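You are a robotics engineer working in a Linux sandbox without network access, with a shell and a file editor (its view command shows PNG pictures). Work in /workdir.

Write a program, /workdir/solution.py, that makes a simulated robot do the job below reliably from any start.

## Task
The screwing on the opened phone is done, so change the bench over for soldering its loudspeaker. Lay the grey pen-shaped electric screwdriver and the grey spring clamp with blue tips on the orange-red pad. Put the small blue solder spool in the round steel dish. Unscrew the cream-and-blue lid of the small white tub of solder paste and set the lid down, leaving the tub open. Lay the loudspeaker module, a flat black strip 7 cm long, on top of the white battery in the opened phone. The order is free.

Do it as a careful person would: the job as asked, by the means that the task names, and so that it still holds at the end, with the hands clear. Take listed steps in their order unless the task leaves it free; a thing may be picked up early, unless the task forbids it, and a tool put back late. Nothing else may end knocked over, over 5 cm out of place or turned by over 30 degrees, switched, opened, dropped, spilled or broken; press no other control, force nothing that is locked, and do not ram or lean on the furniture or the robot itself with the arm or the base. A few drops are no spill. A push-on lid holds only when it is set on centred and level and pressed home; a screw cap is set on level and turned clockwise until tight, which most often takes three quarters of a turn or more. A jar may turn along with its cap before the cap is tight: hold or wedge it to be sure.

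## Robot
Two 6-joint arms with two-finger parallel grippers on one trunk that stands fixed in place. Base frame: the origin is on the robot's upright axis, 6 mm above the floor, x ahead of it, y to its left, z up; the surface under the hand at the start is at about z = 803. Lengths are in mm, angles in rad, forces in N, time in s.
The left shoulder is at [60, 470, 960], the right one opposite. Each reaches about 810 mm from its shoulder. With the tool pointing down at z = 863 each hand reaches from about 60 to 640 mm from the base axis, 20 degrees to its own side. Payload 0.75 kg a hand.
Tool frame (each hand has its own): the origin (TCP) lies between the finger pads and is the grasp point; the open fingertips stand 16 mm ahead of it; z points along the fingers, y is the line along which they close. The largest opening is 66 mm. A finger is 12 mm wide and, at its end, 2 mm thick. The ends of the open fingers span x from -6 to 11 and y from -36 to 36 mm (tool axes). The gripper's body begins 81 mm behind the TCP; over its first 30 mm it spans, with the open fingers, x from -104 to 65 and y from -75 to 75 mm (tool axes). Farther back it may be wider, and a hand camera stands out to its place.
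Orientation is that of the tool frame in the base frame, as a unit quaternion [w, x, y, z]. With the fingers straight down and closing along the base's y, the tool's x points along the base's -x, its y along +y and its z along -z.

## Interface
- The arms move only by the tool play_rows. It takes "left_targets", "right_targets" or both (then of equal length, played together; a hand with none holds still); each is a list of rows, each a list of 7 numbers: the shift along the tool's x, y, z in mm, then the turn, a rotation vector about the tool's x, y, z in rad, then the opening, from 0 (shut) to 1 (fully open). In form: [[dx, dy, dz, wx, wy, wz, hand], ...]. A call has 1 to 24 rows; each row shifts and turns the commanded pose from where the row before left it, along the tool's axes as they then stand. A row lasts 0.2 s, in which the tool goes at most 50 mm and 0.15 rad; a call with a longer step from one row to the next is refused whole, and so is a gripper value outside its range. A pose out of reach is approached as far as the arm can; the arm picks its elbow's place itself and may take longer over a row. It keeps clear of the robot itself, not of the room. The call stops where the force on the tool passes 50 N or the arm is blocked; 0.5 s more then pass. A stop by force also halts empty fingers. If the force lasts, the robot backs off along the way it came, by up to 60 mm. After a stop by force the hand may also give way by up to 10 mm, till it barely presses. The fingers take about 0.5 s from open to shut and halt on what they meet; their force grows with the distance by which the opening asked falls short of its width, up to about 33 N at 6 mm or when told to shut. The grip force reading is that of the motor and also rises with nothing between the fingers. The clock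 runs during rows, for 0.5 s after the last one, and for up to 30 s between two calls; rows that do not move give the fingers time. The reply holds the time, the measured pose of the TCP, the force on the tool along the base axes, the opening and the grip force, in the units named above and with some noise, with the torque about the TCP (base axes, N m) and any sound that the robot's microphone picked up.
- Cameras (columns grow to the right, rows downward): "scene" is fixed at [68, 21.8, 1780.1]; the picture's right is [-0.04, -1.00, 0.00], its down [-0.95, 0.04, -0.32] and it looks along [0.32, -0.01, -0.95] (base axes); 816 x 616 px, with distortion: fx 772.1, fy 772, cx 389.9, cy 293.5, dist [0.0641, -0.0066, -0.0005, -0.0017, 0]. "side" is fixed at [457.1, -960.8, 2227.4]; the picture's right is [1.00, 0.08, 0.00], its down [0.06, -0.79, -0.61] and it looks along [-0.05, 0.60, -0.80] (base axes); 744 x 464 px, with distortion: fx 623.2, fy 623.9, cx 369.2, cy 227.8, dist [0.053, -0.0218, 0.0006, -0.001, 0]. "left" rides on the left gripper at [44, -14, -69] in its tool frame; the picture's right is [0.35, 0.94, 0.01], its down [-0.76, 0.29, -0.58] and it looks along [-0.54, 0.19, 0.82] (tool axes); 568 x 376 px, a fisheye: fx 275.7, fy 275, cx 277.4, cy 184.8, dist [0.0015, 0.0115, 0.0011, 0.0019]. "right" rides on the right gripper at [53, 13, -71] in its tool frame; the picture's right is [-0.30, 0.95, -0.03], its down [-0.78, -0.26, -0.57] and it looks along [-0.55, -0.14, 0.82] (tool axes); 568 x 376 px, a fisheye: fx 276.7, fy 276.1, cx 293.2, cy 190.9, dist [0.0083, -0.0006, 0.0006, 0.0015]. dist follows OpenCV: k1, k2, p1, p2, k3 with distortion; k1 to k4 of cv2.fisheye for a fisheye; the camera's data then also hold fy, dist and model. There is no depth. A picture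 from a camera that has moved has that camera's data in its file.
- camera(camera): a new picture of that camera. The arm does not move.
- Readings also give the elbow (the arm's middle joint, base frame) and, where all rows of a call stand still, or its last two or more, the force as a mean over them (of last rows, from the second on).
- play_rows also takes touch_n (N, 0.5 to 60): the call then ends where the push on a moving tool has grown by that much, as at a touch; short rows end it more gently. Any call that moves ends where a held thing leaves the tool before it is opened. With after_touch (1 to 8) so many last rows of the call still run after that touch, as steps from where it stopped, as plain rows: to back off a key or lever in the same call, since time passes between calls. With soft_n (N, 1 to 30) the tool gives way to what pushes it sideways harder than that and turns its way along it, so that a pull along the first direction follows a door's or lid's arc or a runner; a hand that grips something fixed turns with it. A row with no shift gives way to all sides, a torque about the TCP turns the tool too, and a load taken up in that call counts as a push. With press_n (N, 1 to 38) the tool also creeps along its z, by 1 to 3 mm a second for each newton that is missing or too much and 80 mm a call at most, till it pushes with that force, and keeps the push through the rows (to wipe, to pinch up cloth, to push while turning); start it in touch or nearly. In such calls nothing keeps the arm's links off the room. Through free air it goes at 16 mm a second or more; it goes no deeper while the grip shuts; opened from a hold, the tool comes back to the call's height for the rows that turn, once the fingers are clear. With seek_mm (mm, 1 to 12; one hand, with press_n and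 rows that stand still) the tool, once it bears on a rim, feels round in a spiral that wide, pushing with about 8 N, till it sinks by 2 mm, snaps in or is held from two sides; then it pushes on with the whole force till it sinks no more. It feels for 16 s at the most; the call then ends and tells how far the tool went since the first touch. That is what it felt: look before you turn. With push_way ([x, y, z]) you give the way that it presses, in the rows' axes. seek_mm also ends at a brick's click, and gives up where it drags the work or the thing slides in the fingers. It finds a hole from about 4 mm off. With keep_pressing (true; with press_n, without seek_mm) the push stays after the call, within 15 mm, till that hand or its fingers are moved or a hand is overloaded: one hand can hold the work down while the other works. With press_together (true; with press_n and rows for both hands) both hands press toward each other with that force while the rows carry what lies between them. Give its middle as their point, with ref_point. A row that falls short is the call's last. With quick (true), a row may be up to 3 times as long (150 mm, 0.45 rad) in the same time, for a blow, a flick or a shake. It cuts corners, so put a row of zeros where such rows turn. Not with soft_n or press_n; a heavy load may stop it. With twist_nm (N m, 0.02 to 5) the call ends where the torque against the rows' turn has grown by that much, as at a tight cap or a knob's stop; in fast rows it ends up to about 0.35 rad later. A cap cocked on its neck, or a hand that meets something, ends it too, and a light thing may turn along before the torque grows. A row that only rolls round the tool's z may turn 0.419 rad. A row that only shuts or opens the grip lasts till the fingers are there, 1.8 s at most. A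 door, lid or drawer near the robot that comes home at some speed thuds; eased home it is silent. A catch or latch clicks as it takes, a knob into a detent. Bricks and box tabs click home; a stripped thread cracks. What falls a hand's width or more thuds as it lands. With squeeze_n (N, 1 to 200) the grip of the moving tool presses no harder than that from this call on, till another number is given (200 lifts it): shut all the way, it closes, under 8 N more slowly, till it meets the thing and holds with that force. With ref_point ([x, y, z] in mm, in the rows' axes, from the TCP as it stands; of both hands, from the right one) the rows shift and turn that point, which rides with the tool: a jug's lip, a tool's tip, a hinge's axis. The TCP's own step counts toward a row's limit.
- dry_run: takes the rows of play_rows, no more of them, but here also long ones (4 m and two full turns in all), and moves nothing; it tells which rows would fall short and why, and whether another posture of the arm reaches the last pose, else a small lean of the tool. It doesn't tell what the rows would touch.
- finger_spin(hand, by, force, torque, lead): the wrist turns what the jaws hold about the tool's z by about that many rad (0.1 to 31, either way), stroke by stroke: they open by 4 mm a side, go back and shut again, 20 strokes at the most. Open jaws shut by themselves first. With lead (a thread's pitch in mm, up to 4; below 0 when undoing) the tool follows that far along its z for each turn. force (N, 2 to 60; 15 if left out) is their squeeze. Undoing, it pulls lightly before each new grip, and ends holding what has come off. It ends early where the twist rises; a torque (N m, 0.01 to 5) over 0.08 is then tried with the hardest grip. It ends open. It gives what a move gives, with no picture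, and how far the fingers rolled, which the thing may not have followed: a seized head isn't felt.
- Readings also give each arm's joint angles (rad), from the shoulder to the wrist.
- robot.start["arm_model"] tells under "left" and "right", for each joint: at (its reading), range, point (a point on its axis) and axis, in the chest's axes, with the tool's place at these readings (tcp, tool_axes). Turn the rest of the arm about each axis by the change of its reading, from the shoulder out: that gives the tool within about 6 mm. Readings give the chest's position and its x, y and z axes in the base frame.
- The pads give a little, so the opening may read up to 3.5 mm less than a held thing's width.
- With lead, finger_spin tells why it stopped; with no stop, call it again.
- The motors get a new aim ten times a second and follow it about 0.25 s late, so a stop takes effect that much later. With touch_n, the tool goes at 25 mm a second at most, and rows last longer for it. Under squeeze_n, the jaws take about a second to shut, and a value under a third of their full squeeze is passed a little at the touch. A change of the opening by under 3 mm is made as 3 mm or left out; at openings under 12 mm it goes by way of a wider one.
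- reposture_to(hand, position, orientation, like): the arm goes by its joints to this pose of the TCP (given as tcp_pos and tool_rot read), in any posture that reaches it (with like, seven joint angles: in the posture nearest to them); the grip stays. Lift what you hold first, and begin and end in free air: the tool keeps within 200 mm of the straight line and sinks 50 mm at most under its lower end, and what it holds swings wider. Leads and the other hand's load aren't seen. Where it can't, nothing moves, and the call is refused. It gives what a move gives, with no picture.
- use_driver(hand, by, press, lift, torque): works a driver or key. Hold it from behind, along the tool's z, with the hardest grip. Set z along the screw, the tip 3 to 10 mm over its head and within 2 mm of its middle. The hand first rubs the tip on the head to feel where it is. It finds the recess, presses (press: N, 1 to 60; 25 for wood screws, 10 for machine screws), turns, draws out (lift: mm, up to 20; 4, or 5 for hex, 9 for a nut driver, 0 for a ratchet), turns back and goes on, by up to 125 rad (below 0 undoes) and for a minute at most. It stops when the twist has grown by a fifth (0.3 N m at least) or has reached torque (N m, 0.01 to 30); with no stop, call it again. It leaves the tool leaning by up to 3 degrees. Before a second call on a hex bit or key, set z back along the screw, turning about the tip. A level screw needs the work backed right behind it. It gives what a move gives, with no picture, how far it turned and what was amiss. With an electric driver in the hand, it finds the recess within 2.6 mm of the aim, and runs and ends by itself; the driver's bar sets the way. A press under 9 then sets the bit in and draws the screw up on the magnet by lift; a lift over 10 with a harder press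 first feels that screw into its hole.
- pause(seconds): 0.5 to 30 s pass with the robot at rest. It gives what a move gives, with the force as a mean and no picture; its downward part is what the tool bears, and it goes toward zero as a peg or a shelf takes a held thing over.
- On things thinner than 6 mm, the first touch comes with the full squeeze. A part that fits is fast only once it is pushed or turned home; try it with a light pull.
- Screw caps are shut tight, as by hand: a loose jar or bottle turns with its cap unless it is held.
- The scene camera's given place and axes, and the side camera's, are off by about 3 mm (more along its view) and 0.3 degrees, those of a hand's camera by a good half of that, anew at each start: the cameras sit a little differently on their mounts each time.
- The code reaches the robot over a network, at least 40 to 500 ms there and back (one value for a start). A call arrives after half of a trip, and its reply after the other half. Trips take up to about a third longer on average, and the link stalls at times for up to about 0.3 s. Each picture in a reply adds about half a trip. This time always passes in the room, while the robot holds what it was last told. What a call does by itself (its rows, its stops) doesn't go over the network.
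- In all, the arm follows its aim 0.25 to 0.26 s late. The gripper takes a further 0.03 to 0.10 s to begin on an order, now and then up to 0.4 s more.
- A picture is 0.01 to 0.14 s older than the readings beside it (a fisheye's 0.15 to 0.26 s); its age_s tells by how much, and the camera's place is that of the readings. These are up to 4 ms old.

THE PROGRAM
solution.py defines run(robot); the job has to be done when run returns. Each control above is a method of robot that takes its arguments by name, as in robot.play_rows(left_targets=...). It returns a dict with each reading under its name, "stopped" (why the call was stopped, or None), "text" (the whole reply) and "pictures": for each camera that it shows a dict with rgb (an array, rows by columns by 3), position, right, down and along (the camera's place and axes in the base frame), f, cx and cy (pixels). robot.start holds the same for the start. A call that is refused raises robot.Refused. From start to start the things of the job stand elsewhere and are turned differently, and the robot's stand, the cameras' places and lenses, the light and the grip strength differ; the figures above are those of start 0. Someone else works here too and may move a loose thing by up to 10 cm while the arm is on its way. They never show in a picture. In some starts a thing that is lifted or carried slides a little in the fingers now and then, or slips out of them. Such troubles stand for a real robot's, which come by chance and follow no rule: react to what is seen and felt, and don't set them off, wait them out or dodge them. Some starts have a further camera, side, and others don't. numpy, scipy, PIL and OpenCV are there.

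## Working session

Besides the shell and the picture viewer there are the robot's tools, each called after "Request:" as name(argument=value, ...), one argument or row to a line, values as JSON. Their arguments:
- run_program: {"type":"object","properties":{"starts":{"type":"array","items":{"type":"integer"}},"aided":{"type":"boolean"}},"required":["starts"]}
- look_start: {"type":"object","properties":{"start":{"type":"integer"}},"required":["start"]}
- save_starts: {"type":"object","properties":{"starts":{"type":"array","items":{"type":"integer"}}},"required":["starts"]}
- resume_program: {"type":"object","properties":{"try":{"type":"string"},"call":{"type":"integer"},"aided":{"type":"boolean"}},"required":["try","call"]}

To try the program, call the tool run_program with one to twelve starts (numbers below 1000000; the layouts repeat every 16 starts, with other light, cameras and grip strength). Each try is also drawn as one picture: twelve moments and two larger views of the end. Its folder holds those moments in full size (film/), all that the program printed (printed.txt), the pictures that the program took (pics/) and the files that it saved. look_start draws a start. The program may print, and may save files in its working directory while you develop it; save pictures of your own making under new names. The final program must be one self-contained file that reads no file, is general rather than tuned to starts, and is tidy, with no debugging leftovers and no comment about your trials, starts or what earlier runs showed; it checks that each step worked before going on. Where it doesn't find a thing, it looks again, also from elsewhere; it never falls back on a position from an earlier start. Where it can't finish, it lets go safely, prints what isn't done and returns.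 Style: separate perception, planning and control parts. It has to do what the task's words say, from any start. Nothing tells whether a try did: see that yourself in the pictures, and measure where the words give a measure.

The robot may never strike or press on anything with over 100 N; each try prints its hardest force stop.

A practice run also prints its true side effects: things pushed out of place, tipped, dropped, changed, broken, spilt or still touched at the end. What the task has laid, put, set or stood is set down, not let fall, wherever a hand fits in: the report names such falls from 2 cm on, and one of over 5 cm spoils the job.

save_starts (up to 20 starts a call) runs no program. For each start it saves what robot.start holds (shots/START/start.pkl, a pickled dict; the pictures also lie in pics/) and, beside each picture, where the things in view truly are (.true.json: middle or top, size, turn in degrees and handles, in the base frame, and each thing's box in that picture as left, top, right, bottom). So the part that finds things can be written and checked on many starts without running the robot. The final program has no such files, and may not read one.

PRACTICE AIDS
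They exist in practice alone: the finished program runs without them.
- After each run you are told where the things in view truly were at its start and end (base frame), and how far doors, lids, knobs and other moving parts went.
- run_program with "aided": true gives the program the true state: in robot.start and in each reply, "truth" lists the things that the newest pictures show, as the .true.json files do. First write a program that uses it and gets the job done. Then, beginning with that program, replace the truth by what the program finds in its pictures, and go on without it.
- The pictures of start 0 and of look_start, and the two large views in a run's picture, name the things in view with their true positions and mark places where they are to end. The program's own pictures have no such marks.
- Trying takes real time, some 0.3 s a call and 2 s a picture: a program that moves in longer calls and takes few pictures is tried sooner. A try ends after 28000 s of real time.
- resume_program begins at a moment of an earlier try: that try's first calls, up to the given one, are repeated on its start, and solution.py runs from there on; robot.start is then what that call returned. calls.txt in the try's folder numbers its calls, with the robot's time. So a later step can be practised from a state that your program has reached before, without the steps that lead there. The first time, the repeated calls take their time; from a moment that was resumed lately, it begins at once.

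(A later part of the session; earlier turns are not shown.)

```bash
cd /workdir && cat src/e_space.py src/f_plans.py
```

```text
# =============================================================================
# Planning: room for the arms, and paths through it
# =============================================================================

MARGIN = 12.0  # kept from obstacles wherever there is room


def ball_grid(xs, ys, zs, radius):
    return [(x, y, z, radius) for x, y, z in itertools.product(xs, ys, zs)]


# The arm as balls (x, y, z, radius), in the frames that arm_frames gives.
FOREARM_BALLS = np.array(ball_grid((-20, -55, -90), (-20, 20), (0,), 34)
                         + ball_grid((-130, -170, -210, -250, -300), (0,), (0,), 36))
WRIST_BALLS = np.array(ball_grid((0, 25, 50), (0,), (0,), 28) + ball_grid((45,), (0,), (20,), 25))
GRIPPER_BALLS = np.array(ball_grid((-2, 24), np.linspace(-50, 50, 7), (-84,), 16)
                         + ball_grid((-20, 0), (0,), (-114,), 22)
                         + ball_grid((-42, -54, -66), (0,), (-128,), 11)
                         + ball_grid((-75,), (-11, 11), (-121,), 17)
                         + ball_grid((-97,), (-11, 11), (-111,), 17))
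# One finger, with y counted outward from its pad.
FINGER_BALLS = np.array(ball_grid((-1, 6), (1,), (13,), 3) + ball_grid((-2, 7), (3,), (0,), 6)
                        + ball_grid((-4, 9), (7,), (-22,), 10) + ball_grid((-8, 12), (14,), (-52,), 17)
                        + ball_grid((10,), (28,), (-76,), 14))
HAND_CAMERA_RADIUS = 17.0


@dataclass
class Block:
    """An obstacle: a box or an upright cylinder about a pose, grown by a radius."""
    pose: np.ndarray
    half: np.ndarray
    radius: float = 0.0
    is_round: bool = False

    @classmethod
    def between(cls, frame, low, high, radius=0.0, is_round=False):
        low, high = np.array(low, float), np.array(high, float)
        return cls(frame @ shift((low + high) / 2), (high - low) / 2, radius, is_round)

    def distance(self, points):
        local = np.abs((points - place_of(self.pose)) @ self.pose[:3, :3])
        if self.is_round:
            local[..., X], local[..., Y] = norm(local[..., :2]), 0
        beyond = local - self.half
        return norm(np.maximum(beyond, 0)) + np.minimum(beyond.max(-1), 0) - self.radius


TRUNK = Block.between(np.eye(4), (-190, -600, 783), (190, 600, 833))


@dataclass
class Body:
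    """The shape of one arm, with its fingers at some opening and whatever they hold."""
    hand: str
    camera: np.ndarray
    opening: float = FULL_OPENING
    load: np.ndarray = None

    def tool_balls(self):
        finger = FINGER_BALLS + [0, self.opening / 2, 0, 0]
        parts = [GRIPPER_BALLS, [[*self.camera, HAND_CAMERA_RADIUS]], finger, finger * [1, -1, 1, 1]]
        return np.vstack(parts + ([] if self.load is None else [self.load]))

    def balls(self, joints):
        """The balls' centres in the base frame, and their radii."""
        groups = (FOREARM_BALLS, WRIST_BALLS, self.tool_balls())
        centres = [group[:, :3] @ np.swapaxes(frame[..., :3, :3], -1, -2) + frame[..., None, :3, 3]
                   for group, frame in zip(groups, arm_frames(self.hand, joints))]
        return np.concatenate(centres, -2), np.vstack(groups)[:, 3]


@dataclass
class Space:
    """What one arm has to keep clear of: blocks, and the other arm's balls."""
    body: Body
    blocks: list
    other: tuple = None

    def gaps(self, joints):
        """The distance to each obstacle; far below zero outside the joints' ranges."""
        centres, radii = self.body.balls(joints)
        gaps = [(block.distance(centres) - radii).min(-1) for block in self.blocks]
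        if self.other is not None:
            others, other_radii = self.other
            squares = (centres**2).sum(-1)[..., None] + (others**2).sum(-1) - 2 * centres @ others.T
            gaps.append((np.sqrt(np.abs(squares)) - other_radii - radii[:, None]).min((-1, -2)))
        return np.where(within_range(joints)[..., None], np.stack(gaps, -1), -1000.0)

    def gaps_at(self, poses):
        return self.gaps(joints_for(self.body.hand, poses))

    def clearance_at(self, poses):
        return self.gaps_at(poses).min(-1)

    def is_free(self, start, end, margin):
        """Whether the straight way keeps the margin from each obstacle, or at least what its ends keep."""
        joints = straight_way(self.body.hand, start, end, 6.0, 0.06)
        if np.abs(np.diff(joints, axis=0)).max() > 0.3:
            return False
        gaps = self.gaps(joints)
        return bool(np.all(gaps >= np.minimum(gaps[[0, -1]].min(0), margin) - 1))


def straight_way(hand, start, end, stride, turn):
    """Joint angles along a straight line of the TCP. The tool turns the way its joints allow."""
    ends = joints_for(hand, np.array([start, end]))
    rough = tool_pose(hand, np.linspace(*ends, 13))
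    fastest_turn = 12 * norm(step_between(rough[:-1], rough[1:])[:, 3:]).max()
    count = 2 + int(max(norm(place_of(end) - place_of(start)) / stride, fastest_turn / turn))
    poses = tool_pose(hand, np.linspace(*ends, count))
    poses[:, :3, 3] = np.linspace(place_of(start), place_of(end), count)
    return joints_for(hand, poses)


def scattered_poses(space, start, goal, margin, spread):
    """Free poses round the way between two."""
    hand, random = space.body.hand, np.random.default_rng(0)
    ends = joints_for(hand, np.array([start, goal]))
    shares = np.clip(random.uniform(-0.3, 1.3, (900, 3)), 0, 1)
    poses = tool_pose(hand, ends[0] + shares[:, :1] * (ends[1] - ends[0])
                      + spread * random.normal(0, [0, 0, 0, 0.08, 0.08, 0.25], (900, 6)))
    poses[:, :3, 3] = (place_of(start) + shares[:, [1, 1, 2]] * (place_of(goal) - place_of(start))
                       + spread * random.normal([-20, 15 * SIDE[hand], 8], [35, 45, 14], (900, 3)))
    return poses[np.all(space.gaps_at(poses) >= np.minimum(space.gaps(ends).max(0), margin + 2), -1)][:90]


def find_route(space, start, goal):
    """Poses, the goal last, with free straight ways between them: a lazily checked road map."""
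    for margin, spread in ((MARGIN, 0.4), (MARGIN, 1.0), (0.6 * MARGIN, 0.4), (MARGIN, 2.0), (0.6 * MARGIN, 1.5)):
        if space.is_free(start, goal, margin):
            return [goal]
        nodes = np.concatenate([[start, goal], scattered_poses(space, start, goal, margin, spread)])
        joints, places = joints_for(space.body.hand, nodes), place_of(nodes) * [1, 1, 2]
        costs = norm(places[:, None] - places) + 40 * norm(joints[:, None] - joints) + 25
        checked = set()
        while len(checked) < 300:
            before = dijkstra(costs, indices=0, return_predecessors=True)[1]
            if before[1] < 0:
                break
            route = [1]
            while route[0] != 0:
                route.insert(0, before[route[0]])
            for a, b in zip(route, route[1:]):
                if (a, b) not in checked:
                    checked.add((a, b))
                    if not space.is_free(nodes[a], nodes[b], margin):
                        costs[a, b] = costs[b, a] = np.inf
                        break
            else:
                return list(nodes[route[1:]])
    raise NoWay(f"no free way for the {space.body.hand} arm")
# =============================================================================
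# Planning: where to look from, how to grip, where to put things down
# =============================================================================

LEAST_LIFT = 18.0
LOOSE_FIT = 6.0  # by so much less room is asked of things on the bench than of the fixtures
CLUTTER_HEIGHT = 36.0  # an empty hand travels above this
# Fingertip places in the pad's frame, with yaw and pitch in degrees, from which each hand surveys the bench.
SURVEY = {"left": ((-240, 250, 150, -25, 0), (-200, 300, 100, -85, 0), (-215, 215, 75, 60, 0),
                   (-215, 170, 60, -60, 25), (-205, 200, 60, -135, 0)),
          "right": ((-235, -110, 150, 20, 0), (-200, -170, 90, -55, 0), (-70, -100, 100, 140, 0),
                    (-215, 40, 70, 100, 30), (-130, -90, 80, 40, 10))}


@dataclass
class Grip:
    """How a kind of thing is held, in its model's measures."""
    spots: tuple  # along its x, the best first
    height: float  # of the fingertips over its foot
    width: float
    spare: float  # by so much wider the fingers come down
    lift: float  # it is carried with its foot so high over the bench
    force: float = 200.0
    yaws: range = (0, 180)
    pitches: tuple = (0, 12, -12, 22, -22, 32)
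    support: Kind = None  # on which it is set down
    skews: tuple = (0,)  # by which the closing fingers may turn it
    sways: tuple = (0,)  # along its y, by which they may come down off its middle
    within: float = 2.5  # the fingertips come so near to their aim, unless they stand on something


ANY_YAW = range(0, 360, 10)
GRIPS = {DRIVER: Grip((28, 22, 34), 1.5, 18.6, 7, 36, within=7),
         CLAMP: Grip((3,), 1, 18, 14, 34, 22),
         CLAMP_ON_EDGE: Grip((0, -8), 3, 12, 14, 34, 22),
         SPEAKER: Grip((0, 8, -8, 16, -14, -18, -22, -27), -4.5, 17, 9, 26, 12, (-1, 179), (0, 2, -2, 4, -4),
                       PHONE, (0, 10, -10), (1.3, 4, -1.4)),
         SPOOL: Grip((0,), 16, 33.4, 12, 32, 20, ANY_YAW, support=DISH),
         TUB: Grip((0,), 15.5, 38.4, 10, 20, 200, ANY_YAW, (0,)),
         OPEN_TUB: Grip((0,), 10, 35, 10, 20, 20, ANY_YAW, (0,)),
         LID: Grip((0,), 1.5, 38.4, 10, 36, 20, ANY_YAW, (0,))}
# Points beyond a thing's outline that need room too: where the fingers open, and the screwdriver's bit.
OVERHANGS = {DRIVER: polygon(0, (28, 14), (28, -14), (-80, 0), (-88, 0), (-96, 0)), CLAMP: polygon(0, (3, 15), (3, -15))}
TOUCHES = {SPEAKER: Grip((-24, -29, -18), -2.5, 0, 0, 20, 12, ANY_YAW[::3], within=8)}  # by shut fingers, to drag it


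@dataclass
class Transfer:
    """The poses by which one hand takes a thing and sets it down."""
    hand: str
    thing: Thing
    grip: Grip
    hover: np.ndarray
    grasp: np.ndarray
    lifted: np.ndarray
    over: np.ndarray
    release: np.ndarray
    cost: float

    @property
    def width(self):
        return self.thing.scale * self.grip.width

    def as_gripped(self, pose):
        """The same transfer for a hand that has shut at a slightly different pose."""
        error = np.linalg.inv(self.grasp) @ pose
        return replace(self, grasp=pose, lifted=self.lifted @ error, over=self.over @ error, release=self.release @ error)

    def thing_at(self, pose):
        """The held thing when the hand is at a pose."""
        held = pose @ np.linalg.inv(self.grasp) @ self.thing.pose
        return replace(self.thing, place=place_of(held), yaw=yaw_of(held))


def obstacles(bench, without=(), floor=None):
    """The fixtures, the known things and, if its height over the bench is given, a floor."""
    microscope = bench.things[MICROSCOPE]
    blocks = [TRUNK] + [Block.between(microscope.pose, bench.scale * (LENS_AHEAD + low), bench.scale * (LENS_AHEAD + high),
                                      bench.scale * radius) for low, high, radius in MICROSCOPE_PARTS]
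    left_out = [kind.usual for kind in (PAD, MICROSCOPE, *without) if kind]
    blocks += [Block.between(thing.pose, thing.scale * thing.kind.low - 50 * UP, thing.scale * thing.kind.high,
                             -LOOSE_FIT, thing.kind.is_round)
               for kind, thing in bench.things.items() if kind not in left_out]
    if floor is not None:
        blocks.append(Block.between(np.eye(4), (0, -1000, 0), (1000, 1000, bench.height + floor)))
    return blocks


def tightness(*gaps):
    """A cost that grows as the room to each obstacle runs out, and is infinite where there is too little."""
    least = np.min(gaps, 0)
    return np.where(least < 0, np.inf, 0.25 * np.maximum(18 - least, 0)**2 + 3 * np.maximum(7 - least, 0)**2).sum(-1)


def load_balls(thing, grasp):
    """A held thing as balls in tool axes."""
    kind = thing.kind
    points = np.vstack([kind.edges[::8] * [1, 1, 0] + height * UP for height in (2, kind.high[Z] - 2)])
    return np.c_[apply(np.linalg.inv(grasp), thing.at(points)), np.full(len(points), 2.0)]


def nearest_free(space, pose, reach=60.0, spread=(1, 1, 1), room=MARGIN + 3):
    """The pose nearest to this one, turned alike, at which the arm has room; or None."""
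    shifts = np.random.default_rng(0).normal(0, spread, (400, 3)) * np.linspace(0, reach / 1.5, 400)[:, None]
    poses = shift(shifts[np.argsort(norm(shifts))]) @ pose
    free = space.clearance_at(poses) >= room
    return poses[free.argmax()] if free.any() else None


def survey_poses(bench, hand):
    pad = bench.things[PAD]
    return [pad.pose @ hand_pose([x * pad.scale, y * pad.scale, z], *np.radians(angles)) for x, y, z, *angles in SURVEY[hand]]


def viewing_poses(bench, place, height=110.0):
    """Poses from which a hand's camera has a place in the middle of its picture."""
    return [shift([*place[:2], bench.height]) @ spin(Z, yaw) @ hand_pose([-0.45 * height, 0, height], 0)
            for yaw in np.radians([0, 70, -70, 140, -140])]


def rest_pose(hand):
    return hand_pose([300, 480 * SIDE[hand], 1000], 0)


def grasp_poses(thing, grip):
    """The ways to grip a thing, and a cost for each."""
    poses, costs = [], []
    angles = map(np.radians, (grip.yaws, grip.skews, grip.pitches))
    for spot, sway, yaw, skew, pitch in itertools.product(grip.spots, grip.sways, *angles):
        height = thing.scale * grip.height + 0.8 * FINGER_HALF_WIDTH * abs(np.sin(pitch))
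        poses.append(thing.pose @ hand_pose([thing.scale * spot, sway, height], yaw + skew, pitch))
        costs.append(0.25 * abs(spot - grip.spots[0])**1.5 + 6 * abs(sway - grip.sways[0])
                     + 70 * pitch**2 + 80 * abs(skew))
    return np.array(poses), np.array(costs)


def backed_off(poses, rise):
    """Poses drawn back along their fingers until they are higher by so much."""
    return poses @ shift(np.multiply.outer(rise / poses[..., Z, Z], UP))


def posture_cost(hand, poses):
    """A cost that keeps the elbow bent and the wrist near the middle of its roll."""
    joints = joints_for(hand, poses)
    return 0.8 * joints[..., 5]**2 + 25 * np.maximum(0.9 - joints[..., 2], 0)


def plan_release(bench, body, thing, grip, grasp, goals, goal_costs, other=None):
    """The cheapest of some goals for a gripped thing: the hand's poses over it and at it, and the cost."""
    space = Space(replace(body, opening=thing.scale * grip.width + grip.spare, load=None),
                  obstacles(bench, [thing.kind, grip.support]), other)
    releases = goals @ np.linalg.inv(thing.pose) @ grasp
    costs = goal_costs + posture_cost(body.hand, releases)
    chosen = np.argsort(costs + 1e6 * ~within_range(joints_for(body.hand, releases)))[:400]
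    releases = releases[chosen]
    overs = shift(np.maximum(bench.height + thing.scale * grip.lift - goals[chosen, Z, 3], 15)[:, None] * UP) @ releases
    costs = costs[chosen] + tightness(*map(space.gaps_at, (releases, overs, backed_off(releases, 30))))
    return overs[costs.argmin()], releases[costs.argmin()], costs.min()


def plan_transfer(bench, bodies, thing, grips, goals, goal_costs, near=None):
    """The cheapest way to bring a thing to one of some poses. A grasp that is turned like near is preferred."""
    grip, plans = grips[thing.kind], []
    grasps, grasp_costs = grasp_poses(thing, grip)
    if near is not None:
        grasp_costs += 25 * np.minimum(norm(step_between(near, grasps)[:, 3:]), 1)
    high = backed_off(grasps, max(bench.height + thing.scale * grip.lift - thing.place[Z], LEAST_LIFT))
    low = backed_off(grasps, thing.scale * LEAST_LIFT)
    for body in bodies:
        space = Space(replace(body, opening=thing.scale * grip.width + grip.spare, load=None),
                      obstacles(bench, [thing.kind]))
        looking = replace(space, body=replace(space.body, opening=FULL_OPENING))
        at_grasp = space.gaps_at(grasps)
        high_costs, low_costs = tightness(at_grasp, space.gaps_at(high)), tightness(at_grasp, space.gaps_at(low)) + 10
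        costs = grasp_costs + posture_cost(body.hand, grasps) + np.minimum(high_costs, low_costs)
        for index in np.argsort(costs)[:25]:
            if costs[index] >= min([np.inf] + [plan.cost for plan in plans]):
                break
            grasp, lifted = grasps[index], (high if high_costs[index] < low_costs[index] else low)[index]
            over, release, cost = plan_release(bench, body, thing, grip, grasp, goals, goal_costs)
            hover = nearest_free(looking, backed_off(grasp, hover_rise(bench, grasp)), 70, (1, 1, 0))
            if hover is not None and np.isfinite(cost):
                plans.append(Transfer(body.hand, thing, grip, hover, grasp, lifted, over, release, costs[index] + cost))
    if not plans:
        raise NoRoom(f"no hand has room to move the {thing.kind.name}")
    return min(plans, key=lambda plan: plan.cost)


def hover_rise(bench, pose):
    return bench.height + CLUTTER_HEIGHT + MARGIN - tips_of(pose)[Z]


def way_out(space, pose, rise):
    """Poses that raise a hand by so much: back along its fingers while there is room, then aside."""
    steps = backed_off(pose, np.linspace(0, rise, 13))
    gaps = space.clearance_at(steps)
    tight = np.flatnonzero(gaps < min(gaps[0] - 1, MARGIN))
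    if not len(tight):
        return [steps[-1]]
    corner, clear = steps[max(tight[0] - 1, 3)], nearest_free(space, steps[-1], 90, (1, 1, 0))
    if clear is None:
        raise NoWay(f"no room to raise the {space.body.hand} hand")
    return [corner, *find_route(space, corner, clear)]


def bare_goals(thing, room, area, level, wanted, yaws):
    """Poses in which a thing lies on bare ground, with a cost for having less room round it than wanted."""
    places = level_grid(*area, level, 6.0).reshape(-1, 3)
    goals = turned_about(places[room(places) > 8], np.radians(yaws))
    outline = np.vstack([thing.kind.edges[::5], OVERHANGS.get(thing.kind, np.zeros((0, 3)))]) * thing.scale
    gaps = np.min([room(place_of(goals @ shift(point)).reshape(-1, len(yaws), 3)).ravel() for point in outline], 0)
    if not np.any(gaps > 0):
        raise Trouble(f"there is no bare place for the {thing.kind.name}")
    return goals[gaps > 0], 30 * np.maximum(1 - gaps[gaps > 0] / wanted, 0)**2


def pad_goals(bench, thing):
    pad = bench.things[PAD]
    area, level = around(pad.place, 170), bench.ground(thing.kind, pad.place)
    goals, costs = bare_goals(thing, bench.room("orange", level, area, thing), area, level, 16, ANY_YAW)
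    return goals, costs + 0.06 * norm(place_of(goals) - pad.place)


def dish_goals(bench, thing):
    goals = turned_about(bench.things[DISH].at([[0, 0, 2]]), np.radians(ANY_YAW))
    return goals, 2 * (1 - np.cos(yaw_of(goals) - thing.yaw))


def battery_goals(bench, thing):
    phone, slants = bench.things[PHONE], np.radians(np.arange(-40, 41, 5))
    return turned_about(phone.at([[0, 0, 10]]), phone.yaw + np.r_[slants, slants + np.pi]), 40 * np.tile(slants**2, 2)


def drag_goals(former, bench, thing):
    """Poses nearer the bench's front; with the tail about where it was, if the thing has slid from elsewhere."""
    tail = [TOUCHES[thing.kind].spots[0], 0, 0]
    back = (former.at(tail) - thing.at(tail)) * [1, 1, 0] if former else np.zeros(3)
    lengths = np.array([6, 0, 14] if 12 < norm(back) < 60 else [24, 16, 32])
    offsets = back * (12 < norm(back) < 60) - lengths[:, None] * bench.things[PAD].pose[:3, X]
    return shift(offsets) @ thing.pose, 10.0 * np.arange(3)


def tub_goals(bench, tub):
    """Places near where a tub stood, better those that leave room to take the loudspeaker."""
    places = tub.place + [(x, y, 0) for x, y in itertools.product((0, -8, 8, -16), (0, 8, 16, 24))]
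    room = bench.room("wood", bench.height, around(tub.place, 70), tub)(places)
    speaker = bench.things.get(SPEAKER)
    crowding = np.maximum(55 - norm(places - speaker.place), 0) if speaker else 0
    costs = 0.2 * norm(places - tub.place) + crowding + 5 * np.maximum(tub.scale * tub.kind.radius - room, 0)
    return turned_about(places, [tub.yaw]), costs


def lid_goals(bench, lid, keep_off=()):
    """Bare places on the bench, near the lid but away from some places and to their left."""
    area = around(lid.place, 170)
    room = bench.room("wood", bench.height, area, lid)
    goals, costs = bare_goals(lid, room, area, bench.height, 18, ANY_YAW[::3])
    for place in keep_off:
        offsets = (place_of(goals) - place)[:, :2]
        costs += 8 * np.maximum(58 - norm(offsets), 0) + 20 * (offsets[:, Y] < 0)
    return goals, costs + 0.1 * norm(place_of(goals) - lid.place)


def is_unmoved(before, now):
    turn = 0 if now.kind.is_round else now.kind.radius * np.sin((now.yaw - before.yaw) / 2)
    return max(norm((now.place - before.place)[:2]), abs(turn)) < 7


def is_on_pad(bench, thing):
    return bench.things[PAD].covers(thing.at(thing.kind.edges[::5]), 1) == 1


def is_in_dish(bench, thing):
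    return norm(bench.things[DISH].own(thing.place)[:2]) < 20


def is_on_battery(bench, thing):
    return bool(np.all(np.abs(bench.things[PHONE].own(thing.at(thing.kind.edges))[:, :2]) < (44, 37)))


HOLDING_YAW = -np.pi / 2  # at which the left hand's fingers stand between those of the right


@dataclass
class Handover:
    """How the tub is held aslant in the air: its body by the right hand, its lid by the left."""
    frame: np.ndarray  # at the tub's foot, z along its axis, x the way the right fingers point
    scale: float
    stroke: tuple = None  # the yaws in that frame between which the left hand has room to turn

    def lid_pose(self, yaw=HOLDING_YAW, rise=0.0):
        return self.frame @ spin(Z, yaw) @ hand_pose(np.multiply.outer(self.scale * GRIPS[TUB].height + rise, UP), 0)

    def body_pose(self, back=0.0):
        return self.frame @ hand_pose([5 - back, 0, 0.5], 0, np.pi / 2)

    def moved(self, before, after):
        """The same, once a hand that holds the tub has gone from one pose to another."""
        return replace(self, frame=after @ np.linalg.inv(before) @ self.frame)


def plan_handover(bench, bodies, tub):
    """A pose of the tub at which both arms have room, and the left hand most room to turn."""
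    blocks = obstacles(bench, [TUB], floor=2)
    left, right = (Space(replace(body, opening=52, load=None), blocks) for body in bodies)
    pad, yaws = bench.things[PAD], HOLDING_YAW + np.radians(np.arange(-150, 151, 15))
    options = np.array(list(itertools.product((-205, -190, -175), range(130, 300, 15), np.radians(range(50, 140, 10)),
                                              np.radians((26, 32, 38)))))
    places = pad.at(options[:, :3] * [1, 1, 0]) + 33 * UP
    frames = shift(places) @ spin(Z, pad.yaw + options[:, 2]) @ spin(Y, options[:, 3])
    trial = Handover(frames, tub.scale)
    costs = (tightness(*(right.gaps_at(trial.body_pose(back)) for back in (-6, 20, 45)))
             + posture_cost("right", trial.body_pose()) + 0.06 * norm(places - tub.place) + 12 * options[:, 3]
             + 40 * np.maximum(0.6 - joints_for("right", trial.body_pose())[:, 4], 0))
    plans = []
    for index in np.argsort(costs)[:min(90, np.isfinite(costs).sum())]:
        trial = Handover(frames[index], tub.scale)
        centres, radii = right.body.balls(joints_for("right", trial.body_pose()))
        apart = norm(centres - places[index]) > 65
        left.other = centres[apart], radii[apart]
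        gaps = np.minimum(*(left.gaps_at(trial.lid_pose(yaws, rise)) for rise in (0, 18)))
        for steps in range(3, 11):
            for first in range(10 - steps, 11):
                cost = costs[index] + tightness(*gaps[first:first + steps + 1]) + 90 / steps
                plans.append((float(cost), replace(trial, stroke=(yaws[first], yaws[first + steps]))))
    cost, plan = min(plans, key=lambda each: each[0], default=(np.inf, None))
    if not np.isfinite(cost):
        raise Trouble("the hands have no room to open the tub")
    return plan


def plan_lid(bench, bodies, tub_plan, handover):
    """Where and how the left hand sets the lid down while the right holds the tub."""
    lid = replace(tub_plan.thing, kind=LID)
    grasp = grasp_poses(lid, GRIPS[LID])[0][0]
    goals = lid_goals(bench, lid, [tub_plan.thing_at(tub_plan.release).place, place_of(handover.frame)])
    holder = bodies[1].balls(joints_for("right", handover.body_pose()))
    over, release, cost = plan_release(bench, bodies[0], lid, GRIPS[LID], grasp, *goals, holder)
    plan = Transfer("left", lid, GRIPS[LID], over, grasp, over, over, release, cost)
    return replace(plan, thing=plan.thing_at(release), grasp=release)
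```

```bash
cd /workdir && cat src/g_control.py src/dd_bench.py
```

```text
# =============================================================================
# Control: one soft arm and its gripper
# =============================================================================

ROWS_PER_CALL = 24
SETTLING_ROWS = 3
PAD_GIVE = 2.0  # by so much a held thing reads narrower than it is
CLOSING_STEP = 3.2  # for each row, as the fingers near a thing
FIRST_LEAD = np.array([0, -14, -4, 0, 4, 0]) / 1000  # of the command over the joints, before an arm has moved


def lead_for(hand, joints, sense):
    """By how much the command has to be ahead of joints that move in a sense, for the arm's weight and friction."""
    reach, elbow = overhangs(hand, joints)
    upper, fore = (reach + 0.4 * elbow) / 500, (reach - elbow) / 300
    weight = [0, 6.8 - 22.2 * upper, 0.5 - 2.2 * fore, 0, -1.4, 0]
    return (weight + sense * [1.6, 11 + 8.8 * upper, 3.1 + 4.6 * fore, 0, 3.3, 1.9]) / 1000


class Link:
    """The robot, and its latest readings."""

    def __init__(self, robot):
        self.robot, self.readings, self.arms = robot, robot.start, []

    def play(self, **arguments):
        """Play rows. Raises Trouble if they are cut short, which leaves both arms commanded to where they are."""
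        try:
            self.readings = self.robot.play_rows(**arguments)
        except self.robot.Refused as refusal:
            raise Trouble(f"a move was refused: {refusal}") from refusal
        if self.readings["stopped"] or "out of reach" in self.readings["text"]:
            for arm in self.arms:
                arm.note_stop()
            raise Trouble(self.readings["stopped"] or "a pose was out of reach")

    def pause(self, seconds):
        self.readings = self.robot.pause(seconds=seconds)

    def picture(self, camera):
        return self.robot.camera(camera=camera)["pictures"][camera]


class Arm:
    """Moves a hand to true poses, making up for its joints' offsets, droop and friction."""

    def __init__(self, link, hand, calibration):
        self.link, self.hand, self.calibration = link, hand, calibration
        self.aim = self.read_joints()  # where the command should have brought the joints
        self.command = tool_pose(hand, self.aim + FIRST_LEAD)
        self.doubt = 0.0  # the share of a miss that is put down to not knowing the command
        self.sense = np.zeros(6)  # in which each joint last moved
        self.trim = np.zeros(3)  # a shift of the aim that makes up for the latest misses
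        self.order = min(self.width / FULL_OPENING, 1)
        self.load = None  # what it holds, as balls
        lens = link.readings["pictures"][hand]["position"]
        self.camera = apply(np.linalg.inv(self.pose), lens) - 9 * UP
        link.arms.append(self)

    def read(self, name):
        return np.asarray(self.link.readings[f"{self.hand}_{name}"], float)

    def read_joints(self):
        pose = tool_pose(self.hand, np.delete(self.read("joint angles"), 2))
        pose[:3, 3] = self.read("tcp_pos")
        return joints_for(self.hand, pose)

    @property
    def joints(self):
        return self.calibration.true_joints(self.hand, self.read_joints())

    @property
    def pose(self):
        return tool_pose(self.hand, self.joints)

    @property
    def width(self):
        return float(self.read("gripper_width"))

    @property
    def body(self):
        return Body(self.hand, self.camera, self.width, self.load)

    @property
    def balls(self):
        return self.body.balls(self.joints)

    def view_of(self, picture):
        return View.of(self.hand, picture, self.read_joints(), self.width)

    def note_stop(self):
        self.aim, self.sense, self.doubt = self.read_joints(), np.zeros(6), 0.9
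        self.command = tool_pose(self.hand, self.aim)

    def learn_command(self):
        """Correct the command that is assumed since a stop, by where the arm has come to rest in free air."""
        joints = joints_for(self.hand, self.command) + self.doubt * (self.read_joints() - self.aim)
        self.command, self.doubt = tool_pose(self.hand, joints), self.doubt / (1 + self.doubt)

    def play(self, rows, **options):
        """Play rows and let the arm settle."""
        rows = [[*map(float, row)] for row in [*rows, *[[0] * 6 + [self.order]] * SETTLING_ROWS]]
        for end in range(len(rows), 0, -ROWS_PER_CALL)[::-1]:
            self.link.play(**{f"{self.hand}_targets": rows[max(end - ROWS_PER_CALL, 0):end]}, **options)

    def follow(self, way):
        """Run through true joint angles, leading each joint by as much as it will trail."""
        poses = [self.command]
        for aim in self.calibration.read_joints(self.hand, way):
            moving = np.abs(aim - self.aim) > 0.0015
            self.sense = np.where(moving, np.sign(aim - self.aim), self.sense)
            self.aim = np.where(moving, aim, self.aim)
            poses.append(tool_pose(self.hand, self.aim + lead_for(self.hand, self.aim, self.sense)))
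        self.command = poses[-1]
        self.play([[*step, self.order] for step in step_between(np.array(poses[:-1]), np.array(poses[1:]))])

    def go(self, route, stride):
        """Go along straight lines through poses, pressing softly on what is in the way."""
        poses = [tool_pose(self.hand, self.calibration.true_joints(self.hand, self.aim)), *shift(self.trim) @ route]
        self.follow(np.vstack([straight_way(self.hand, a, b, stride, 0.085)[1:] for a, b in zip(poses, poses[1:])]))

    def move(self, route, stride, within, may_touch=False):
        """Go through poses, and close in on the last."""
        self.trim *= 0.6
        for count in range(5):
            self.go(route[-1:] if count else route, stride)
            miss = tips_of(route[-1]) - tips_of(self.pose)
            if count and norm(miss) > within + 7:
                self.trim = np.zeros(3)
                self.go([self.pose], stride)
                raise Trouble(f"something holds the {self.hand} hand back")
            self.trim = np.clip(self.trim + 0.8 * (1 - self.doubt) * miss, -5, 5)
            if not may_touch:
                self.learn_command()
            if norm(miss) < within:
                break

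    def ease(self):
        """Stay in place, and press down only lightly on what the hand stands on."""
        self.aim, self.sense = self.read_joints(), np.array([0, 0.5, 0.5, 0, 0, 0])
        self.follow(self.joints[None])

    def open_to(self, width, **options):
        self.order = min(width / FULL_OPENING, 1)
        self.play([], **options)

    def holds(self, width):
        """Whether the fingers are shut on something about so wide."""
        return self.order == 0 and 0.35 * width < self.width < width + 7

    def grip(self, width, force, name):
        """Shut on a thing, slowly at first, so that a finger that rests on something beside it can slide down."""
        orders = np.arange(width, self.width, CLOSING_STEP)[::-1] / FULL_OPENING
        self.order = 0
        for rows in ([[0] * 6 + [order] for order in orders], []):
            with suppress(Trouble):  # a thing that is only just touched may count as lost, which halts the fingers
                self.play(rows, squeeze_n=force)
                break
        if not self.holds(width):
            raise Trouble(f"the {self.hand} hand missed the {name}")

    def let_go(self, spare):
        self.load = None
        self.open_to(self.width + PAD_GIVE + spare)
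# =============================================================================
# Perception: the bench as a whole
# =============================================================================

# The microscope as rounded boxes (low corner, high corner, radius), from the bench under its lens.
MICROSCOPE_PARTS = (((0, 0, 228), (0, 0, 370), 37),  # body
                    ((-14, -14, 208), (14, 14, 230), 14),  # lens ring
                    ((-45, -9, 148), (-45, -9, 190), 4),  # needle of the hanging probe
                    ((-45, -9, 185), (-45, -9, 320), 8),  # its handle
                    ((-48, -60, 280), (250, -9, 335), 0),  # its holder and lead
                    ((-20, -54, 368), (42, 54, 425), 0),  # head
                    ((-55, -52, 410), (0, 52, 480), 0),  # eyepiece tubes
                    ((-82, -52, 445), (-30, 52, 495), 0),  # eyepieces
                    ((30, -30, 285), (280, 55, 385), 0))  # focus drive and boom
LENS_AHEAD = np.array([65.0, 0, 0])  # of the eyepieces
STAIN_CELLS = {"wood": 40, "orange": 12}  # smaller marks on these grounds are no things
WORK_DEPTH = 370.0
USUAL_HEIGHT = 807.0  # of a bench whose things have their usual size


def around(place, reach):
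    return place[:2] - reach, place[:2] + reach


class Bench:
    """Where things are on the bench, as far as the views show it."""

    def __init__(self, calibration, scene, hand_views):
        self.calibration, self.things, self.last_places = calibration, {}, {}
        for view in (scene, *hand_views):
            calibration.enter(view)
        calibration.height = rough_height(scene, hand_views)
        self.front = None
        self.find_fixtures(scene)
        for view in hand_views:
            calibration.tie(view)

    @property
    def height(self):
        return self.calibration.height

    @property
    def scale(self):
        return self.height / USUAL_HEIGHT

    @property
    def views(self):
        """The views of the bench, newest first."""
        return [view for view in self.calibration.views[::-1]
                if view.camera not in HANDS or view in self.calibration.landmarks]

    def find_fixtures(self, view):
        for kind in (MICROSCOPE, PAD):
            if not self.locate(kind, [view], least=0.3):
                raise Trouble(f"the {kind.name} was not found")
            self.hide_microscope(view)
        self.things[MICROSCOPE].yaw = self.things[PAD].yaw
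        self.front = front_edge(view, self.things[PAD])

    def hide_microscope(self, view):
        for low, high, radius in MICROSCOPE_PARTS:
            corners = list(itertools.product(*zip(LENS_AHEAD + low - 0.8 * radius, LENS_AHEAD + high + 0.8 * radius)))
            view.hide(apply(np.linalg.inv(view.pose), self.things[MICROSCOPE].at(corners)))

    def add(self, view):
        self.calibration.enter(view)
        if view.camera in HANDS:
            self.calibration.tie(view)
        else:
            self.find_fixtures(view)
        return view

    def ground(self, kind, place):
        """The height of what a thing of this kind would rest on at a place."""
        supports = () if kind in (PAD, MICROSCOPE) else ((PAD, 1, 16), (PAD, 0, 10), (PHONE, 0, 10), (DISH, 1, 2))
        if kind.usual is SPEAKER and not self.things[PAD].covers(place - [20, 0, 0]):  # it fits under the mat's edge
            supports = supports[2:]
        tops = [top for support, face, top in supports
                if support is not kind and support in self.things and self.things[support].covers(place, face)]
        return self.height + self.scale * max(tops, default=0)

    def sightings(self, view, kind, level, area):
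        """What may be a thing of this kind in one view, fitted to it."""
        grid = level_grid(area[0] - kind.radius, area[1] + kind.radius, level + self.scale * kind.level, 8.0)
        seen = np.clip(grid[well_seen(view, grid)][:, :2], *area)
        if len(seen):
            shown = (seen.min(0), seen.max(0) + 4)
            for thing in candidates(self.uncovered(view, kind, level), kind, self.scale, level, shown):
                yield self.fit([view], seated(view, thing, self.ground(kind, thing.place)))
        known = self.things.get(kind.usual)
        if known and known.kind is kind and seen_share(view, known) > 0.7:
            yield self.fit([view], replace(known, place=np.r_[known.place[:2], self.ground(kind, known.place)]))

    def cover_for(self, kind, level):
        """The thing and face that the loudspeaker is lost in: the battery's dark patch, or the mat's overhang."""
        cover, face = (PHONE, 2) if level > self.height + 5 else (PAD, 0)
        return self.things.get(cover) if kind.usual is SPEAKER else None, face

    def uncovered(self, view, kind, level):
        cover, face = self.cover_for(kind, level)
        return view.without(cover.hull(face)) if cover else view

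    def fit(self, views, thing, spans=(2.0, 0.7)):
        """A thing fitted to views, and scored by the part of it that can show."""
        cover, face = self.cover_for(thing.kind, thing.place[Z])
        views = [self.uncovered(view, thing.kind, thing.place[Z]) for view in views]
        thing = fit_thing(views, thing, self.scale, spans)
        if cover and cover.covers(thing.at(thing.kind.edges[::4]), face) > 0.1:
            thing.score *= 0.8 / np.clip(seen_share(views[0], thing), thing.kind.least_seen, 0.8)
        return thing

    def borne_out(self, thing, views):
        """A thing fitted to the three views that show it best, with their mean score."""
        showing = [view for view in views if seen_share(view, thing) > 0.7][:6]
        scores = np.array([self.fit([view], thing, (1.2,)).score for view in showing])
        best = np.argsort(-scores)[:3]
        good = [showing[index] for index in best if scores[index] > FOUND]
        score = scores[best].mean() if showing else thing.score
        if len(views) > 3 and not any(view.camera in HANDS for view in good):
            score = min(score, FOUND)
        return replace(self.fit(good, thing) if good else thing, score=score)

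    def locate(self, kind, views, area=BENCH_AREA, least=FOUND):
        """Look for a thing in some views and note where it is. Gives None if they do not show it."""
        best = None
        expected = self.ground(kind, np.r_[np.mean(area, 0), 0]) if area is not BENCH_AREA else self.height
        for level, view, look in itertools.product((expected, 2 * self.height + 14 - expected), views, kind.looks):
            for thing in self.sightings(view, look, level, area):
                if thing.score > 0.8 * least and self.is_possible(thing):
                    thing = self.borne_out(thing, views)
                    if thing.score > (best.score if best else least):
                        best = thing
            if best and best.score > (CLEAR if len(views) > 1 else least + 0.12):
                break
        if best:
            self.note(best)
        return best

    def note(self, thing):
        self.things[thing.kind.usual], self.last_places[thing.kind.usual] = thing, thing.place

    def is_under(self, points):
        """Which points are over the work area, from the bench's front edge to the back of the pad."""
        depths = apply(np.linalg.inv(self.front), points)[..., X]
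        return (depths > 8) & (depths < WORK_DEPTH * self.scale)

    def is_possible(self, thing):
        """Whether a sighting is in the work area, and not a part of the screwdriver that looks like the loudspeaker."""
        if thing.kind.usual is SPEAKER and DRIVER in self.things and self.things[DRIVER].covers(thing.place):
            return False
        return self.front is None or self.is_under(thing.place)

    def room(self, colour, level, area, leaving):
        """A function that tells how far points lie inside what is bare and of one colour, once a thing has left."""
        grid = level_grid(*area, level, 1.5)
        bare, known = np.ones(grid.shape[:2], bool), np.zeros((2,) + grid.shape[:2], bool)
        for view in self.views:
            judged = known[int(view.camera in HANDS)]  # each cell by its newest fixed view and its newest moving one
            shades = blurred(sample(blurred(view.shades, view.blur_for(grid)), view.project(grid)), 0.7)
            steps = norm(np.concatenate(np.gradient(shades * SHADE_WEIGHTS, axis=(0, 1)), -1))
            new = ndimage.binary_erosion(well_seen(view, grid), iterations=2, border_value=1) & ~judged
            bare &= ~new | (likeness(shades, colour) > 0.3) & (steps < 0.14)
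            judged |= new
        marks = ndimage.label(~bare)[0]
        bare |= np.bincount(marks.ravel())[marks] < STAIN_CELLS[colour]
        if colour == "orange":
            bare &= ~specks(self.views, grid)
        if abs(leaving.place[Z] - level) < 3:
            bare |= leaving.is_over(grid, 10)
        bare &= known.any(0) & self.is_under(grid)
        for kind, thing in self.things.items():
            if kind not in (PAD, MICROSCOPE, leaving.kind.usual):
                bare &= ~thing.is_over(grid)
        depth = 1.5 * ndimage.distance_transform_edt(np.pad(bare[1:-1, 1:-1], 1)).astype(np.float32)
        return lambda points: sample(depth, (points - grid[0, 0])[..., 1::-1] / 1.5)


def specks(views, grid):
    """Where tiny things such as screws lie on an even ground: darker spots in the nearest view of each cell."""
    found, finest = np.zeros(grid.shape[:2], bool), np.full(grid.shape[:2], np.inf)
    for view in views:
        colours = np.log(sample(blurred(view.rgb, view.blur_for(grid)), view.project(grid)) + 8)
        darker = np.any(cv2.medianBlur(colours, 5) - colours > (0.06, 0.18, 0.25), -1)
        nearest = ndimage.binary_erosion(well_seen(view, grid), iterations=2) & (view.pixel_size(grid) < finest)
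        found[nearest], finest[nearest] = darker[nearest], view.pixel_size(grid[nearest])
    return ndimage.binary_dilation(found, iterations=2)


def front_edge(view, pad):
    """A pose on the bench's front edge, with x across it: the long straight line at which the red wood begins."""
    lines = pad.pose @ turned_about(np.outer(np.arange(-290, -225, 2), [pad.scale, 0, 0]),
                                    np.radians(np.arange(-6, 6, 0.25)))
    sides = np.array([[(x, y, 0, 1) for y in range(-300, 400, 10)] for x in (-4, 4)])
    pixels = view.project(np.einsum("lij,spj->slpi", lines, sides)[..., :3])
    outer, inner = sample(blurred(view.shades[..., 1], 1.0), pixels)
    return lines[np.sum(np.clip(inner - outer, -0.15, 0.15) * sample(view.valid, pixels).all(0), -1).argmax()]


def seated(view, thing, ground):
    """A thing moved along a view's line of sight until it rests at a height."""
    ray = thing.at(thing.kind.level * UP) - place_of(view.pose)
    return replace(thing, place=thing.place + ray * (ground - thing.place[Z]) / ray[Z])
```

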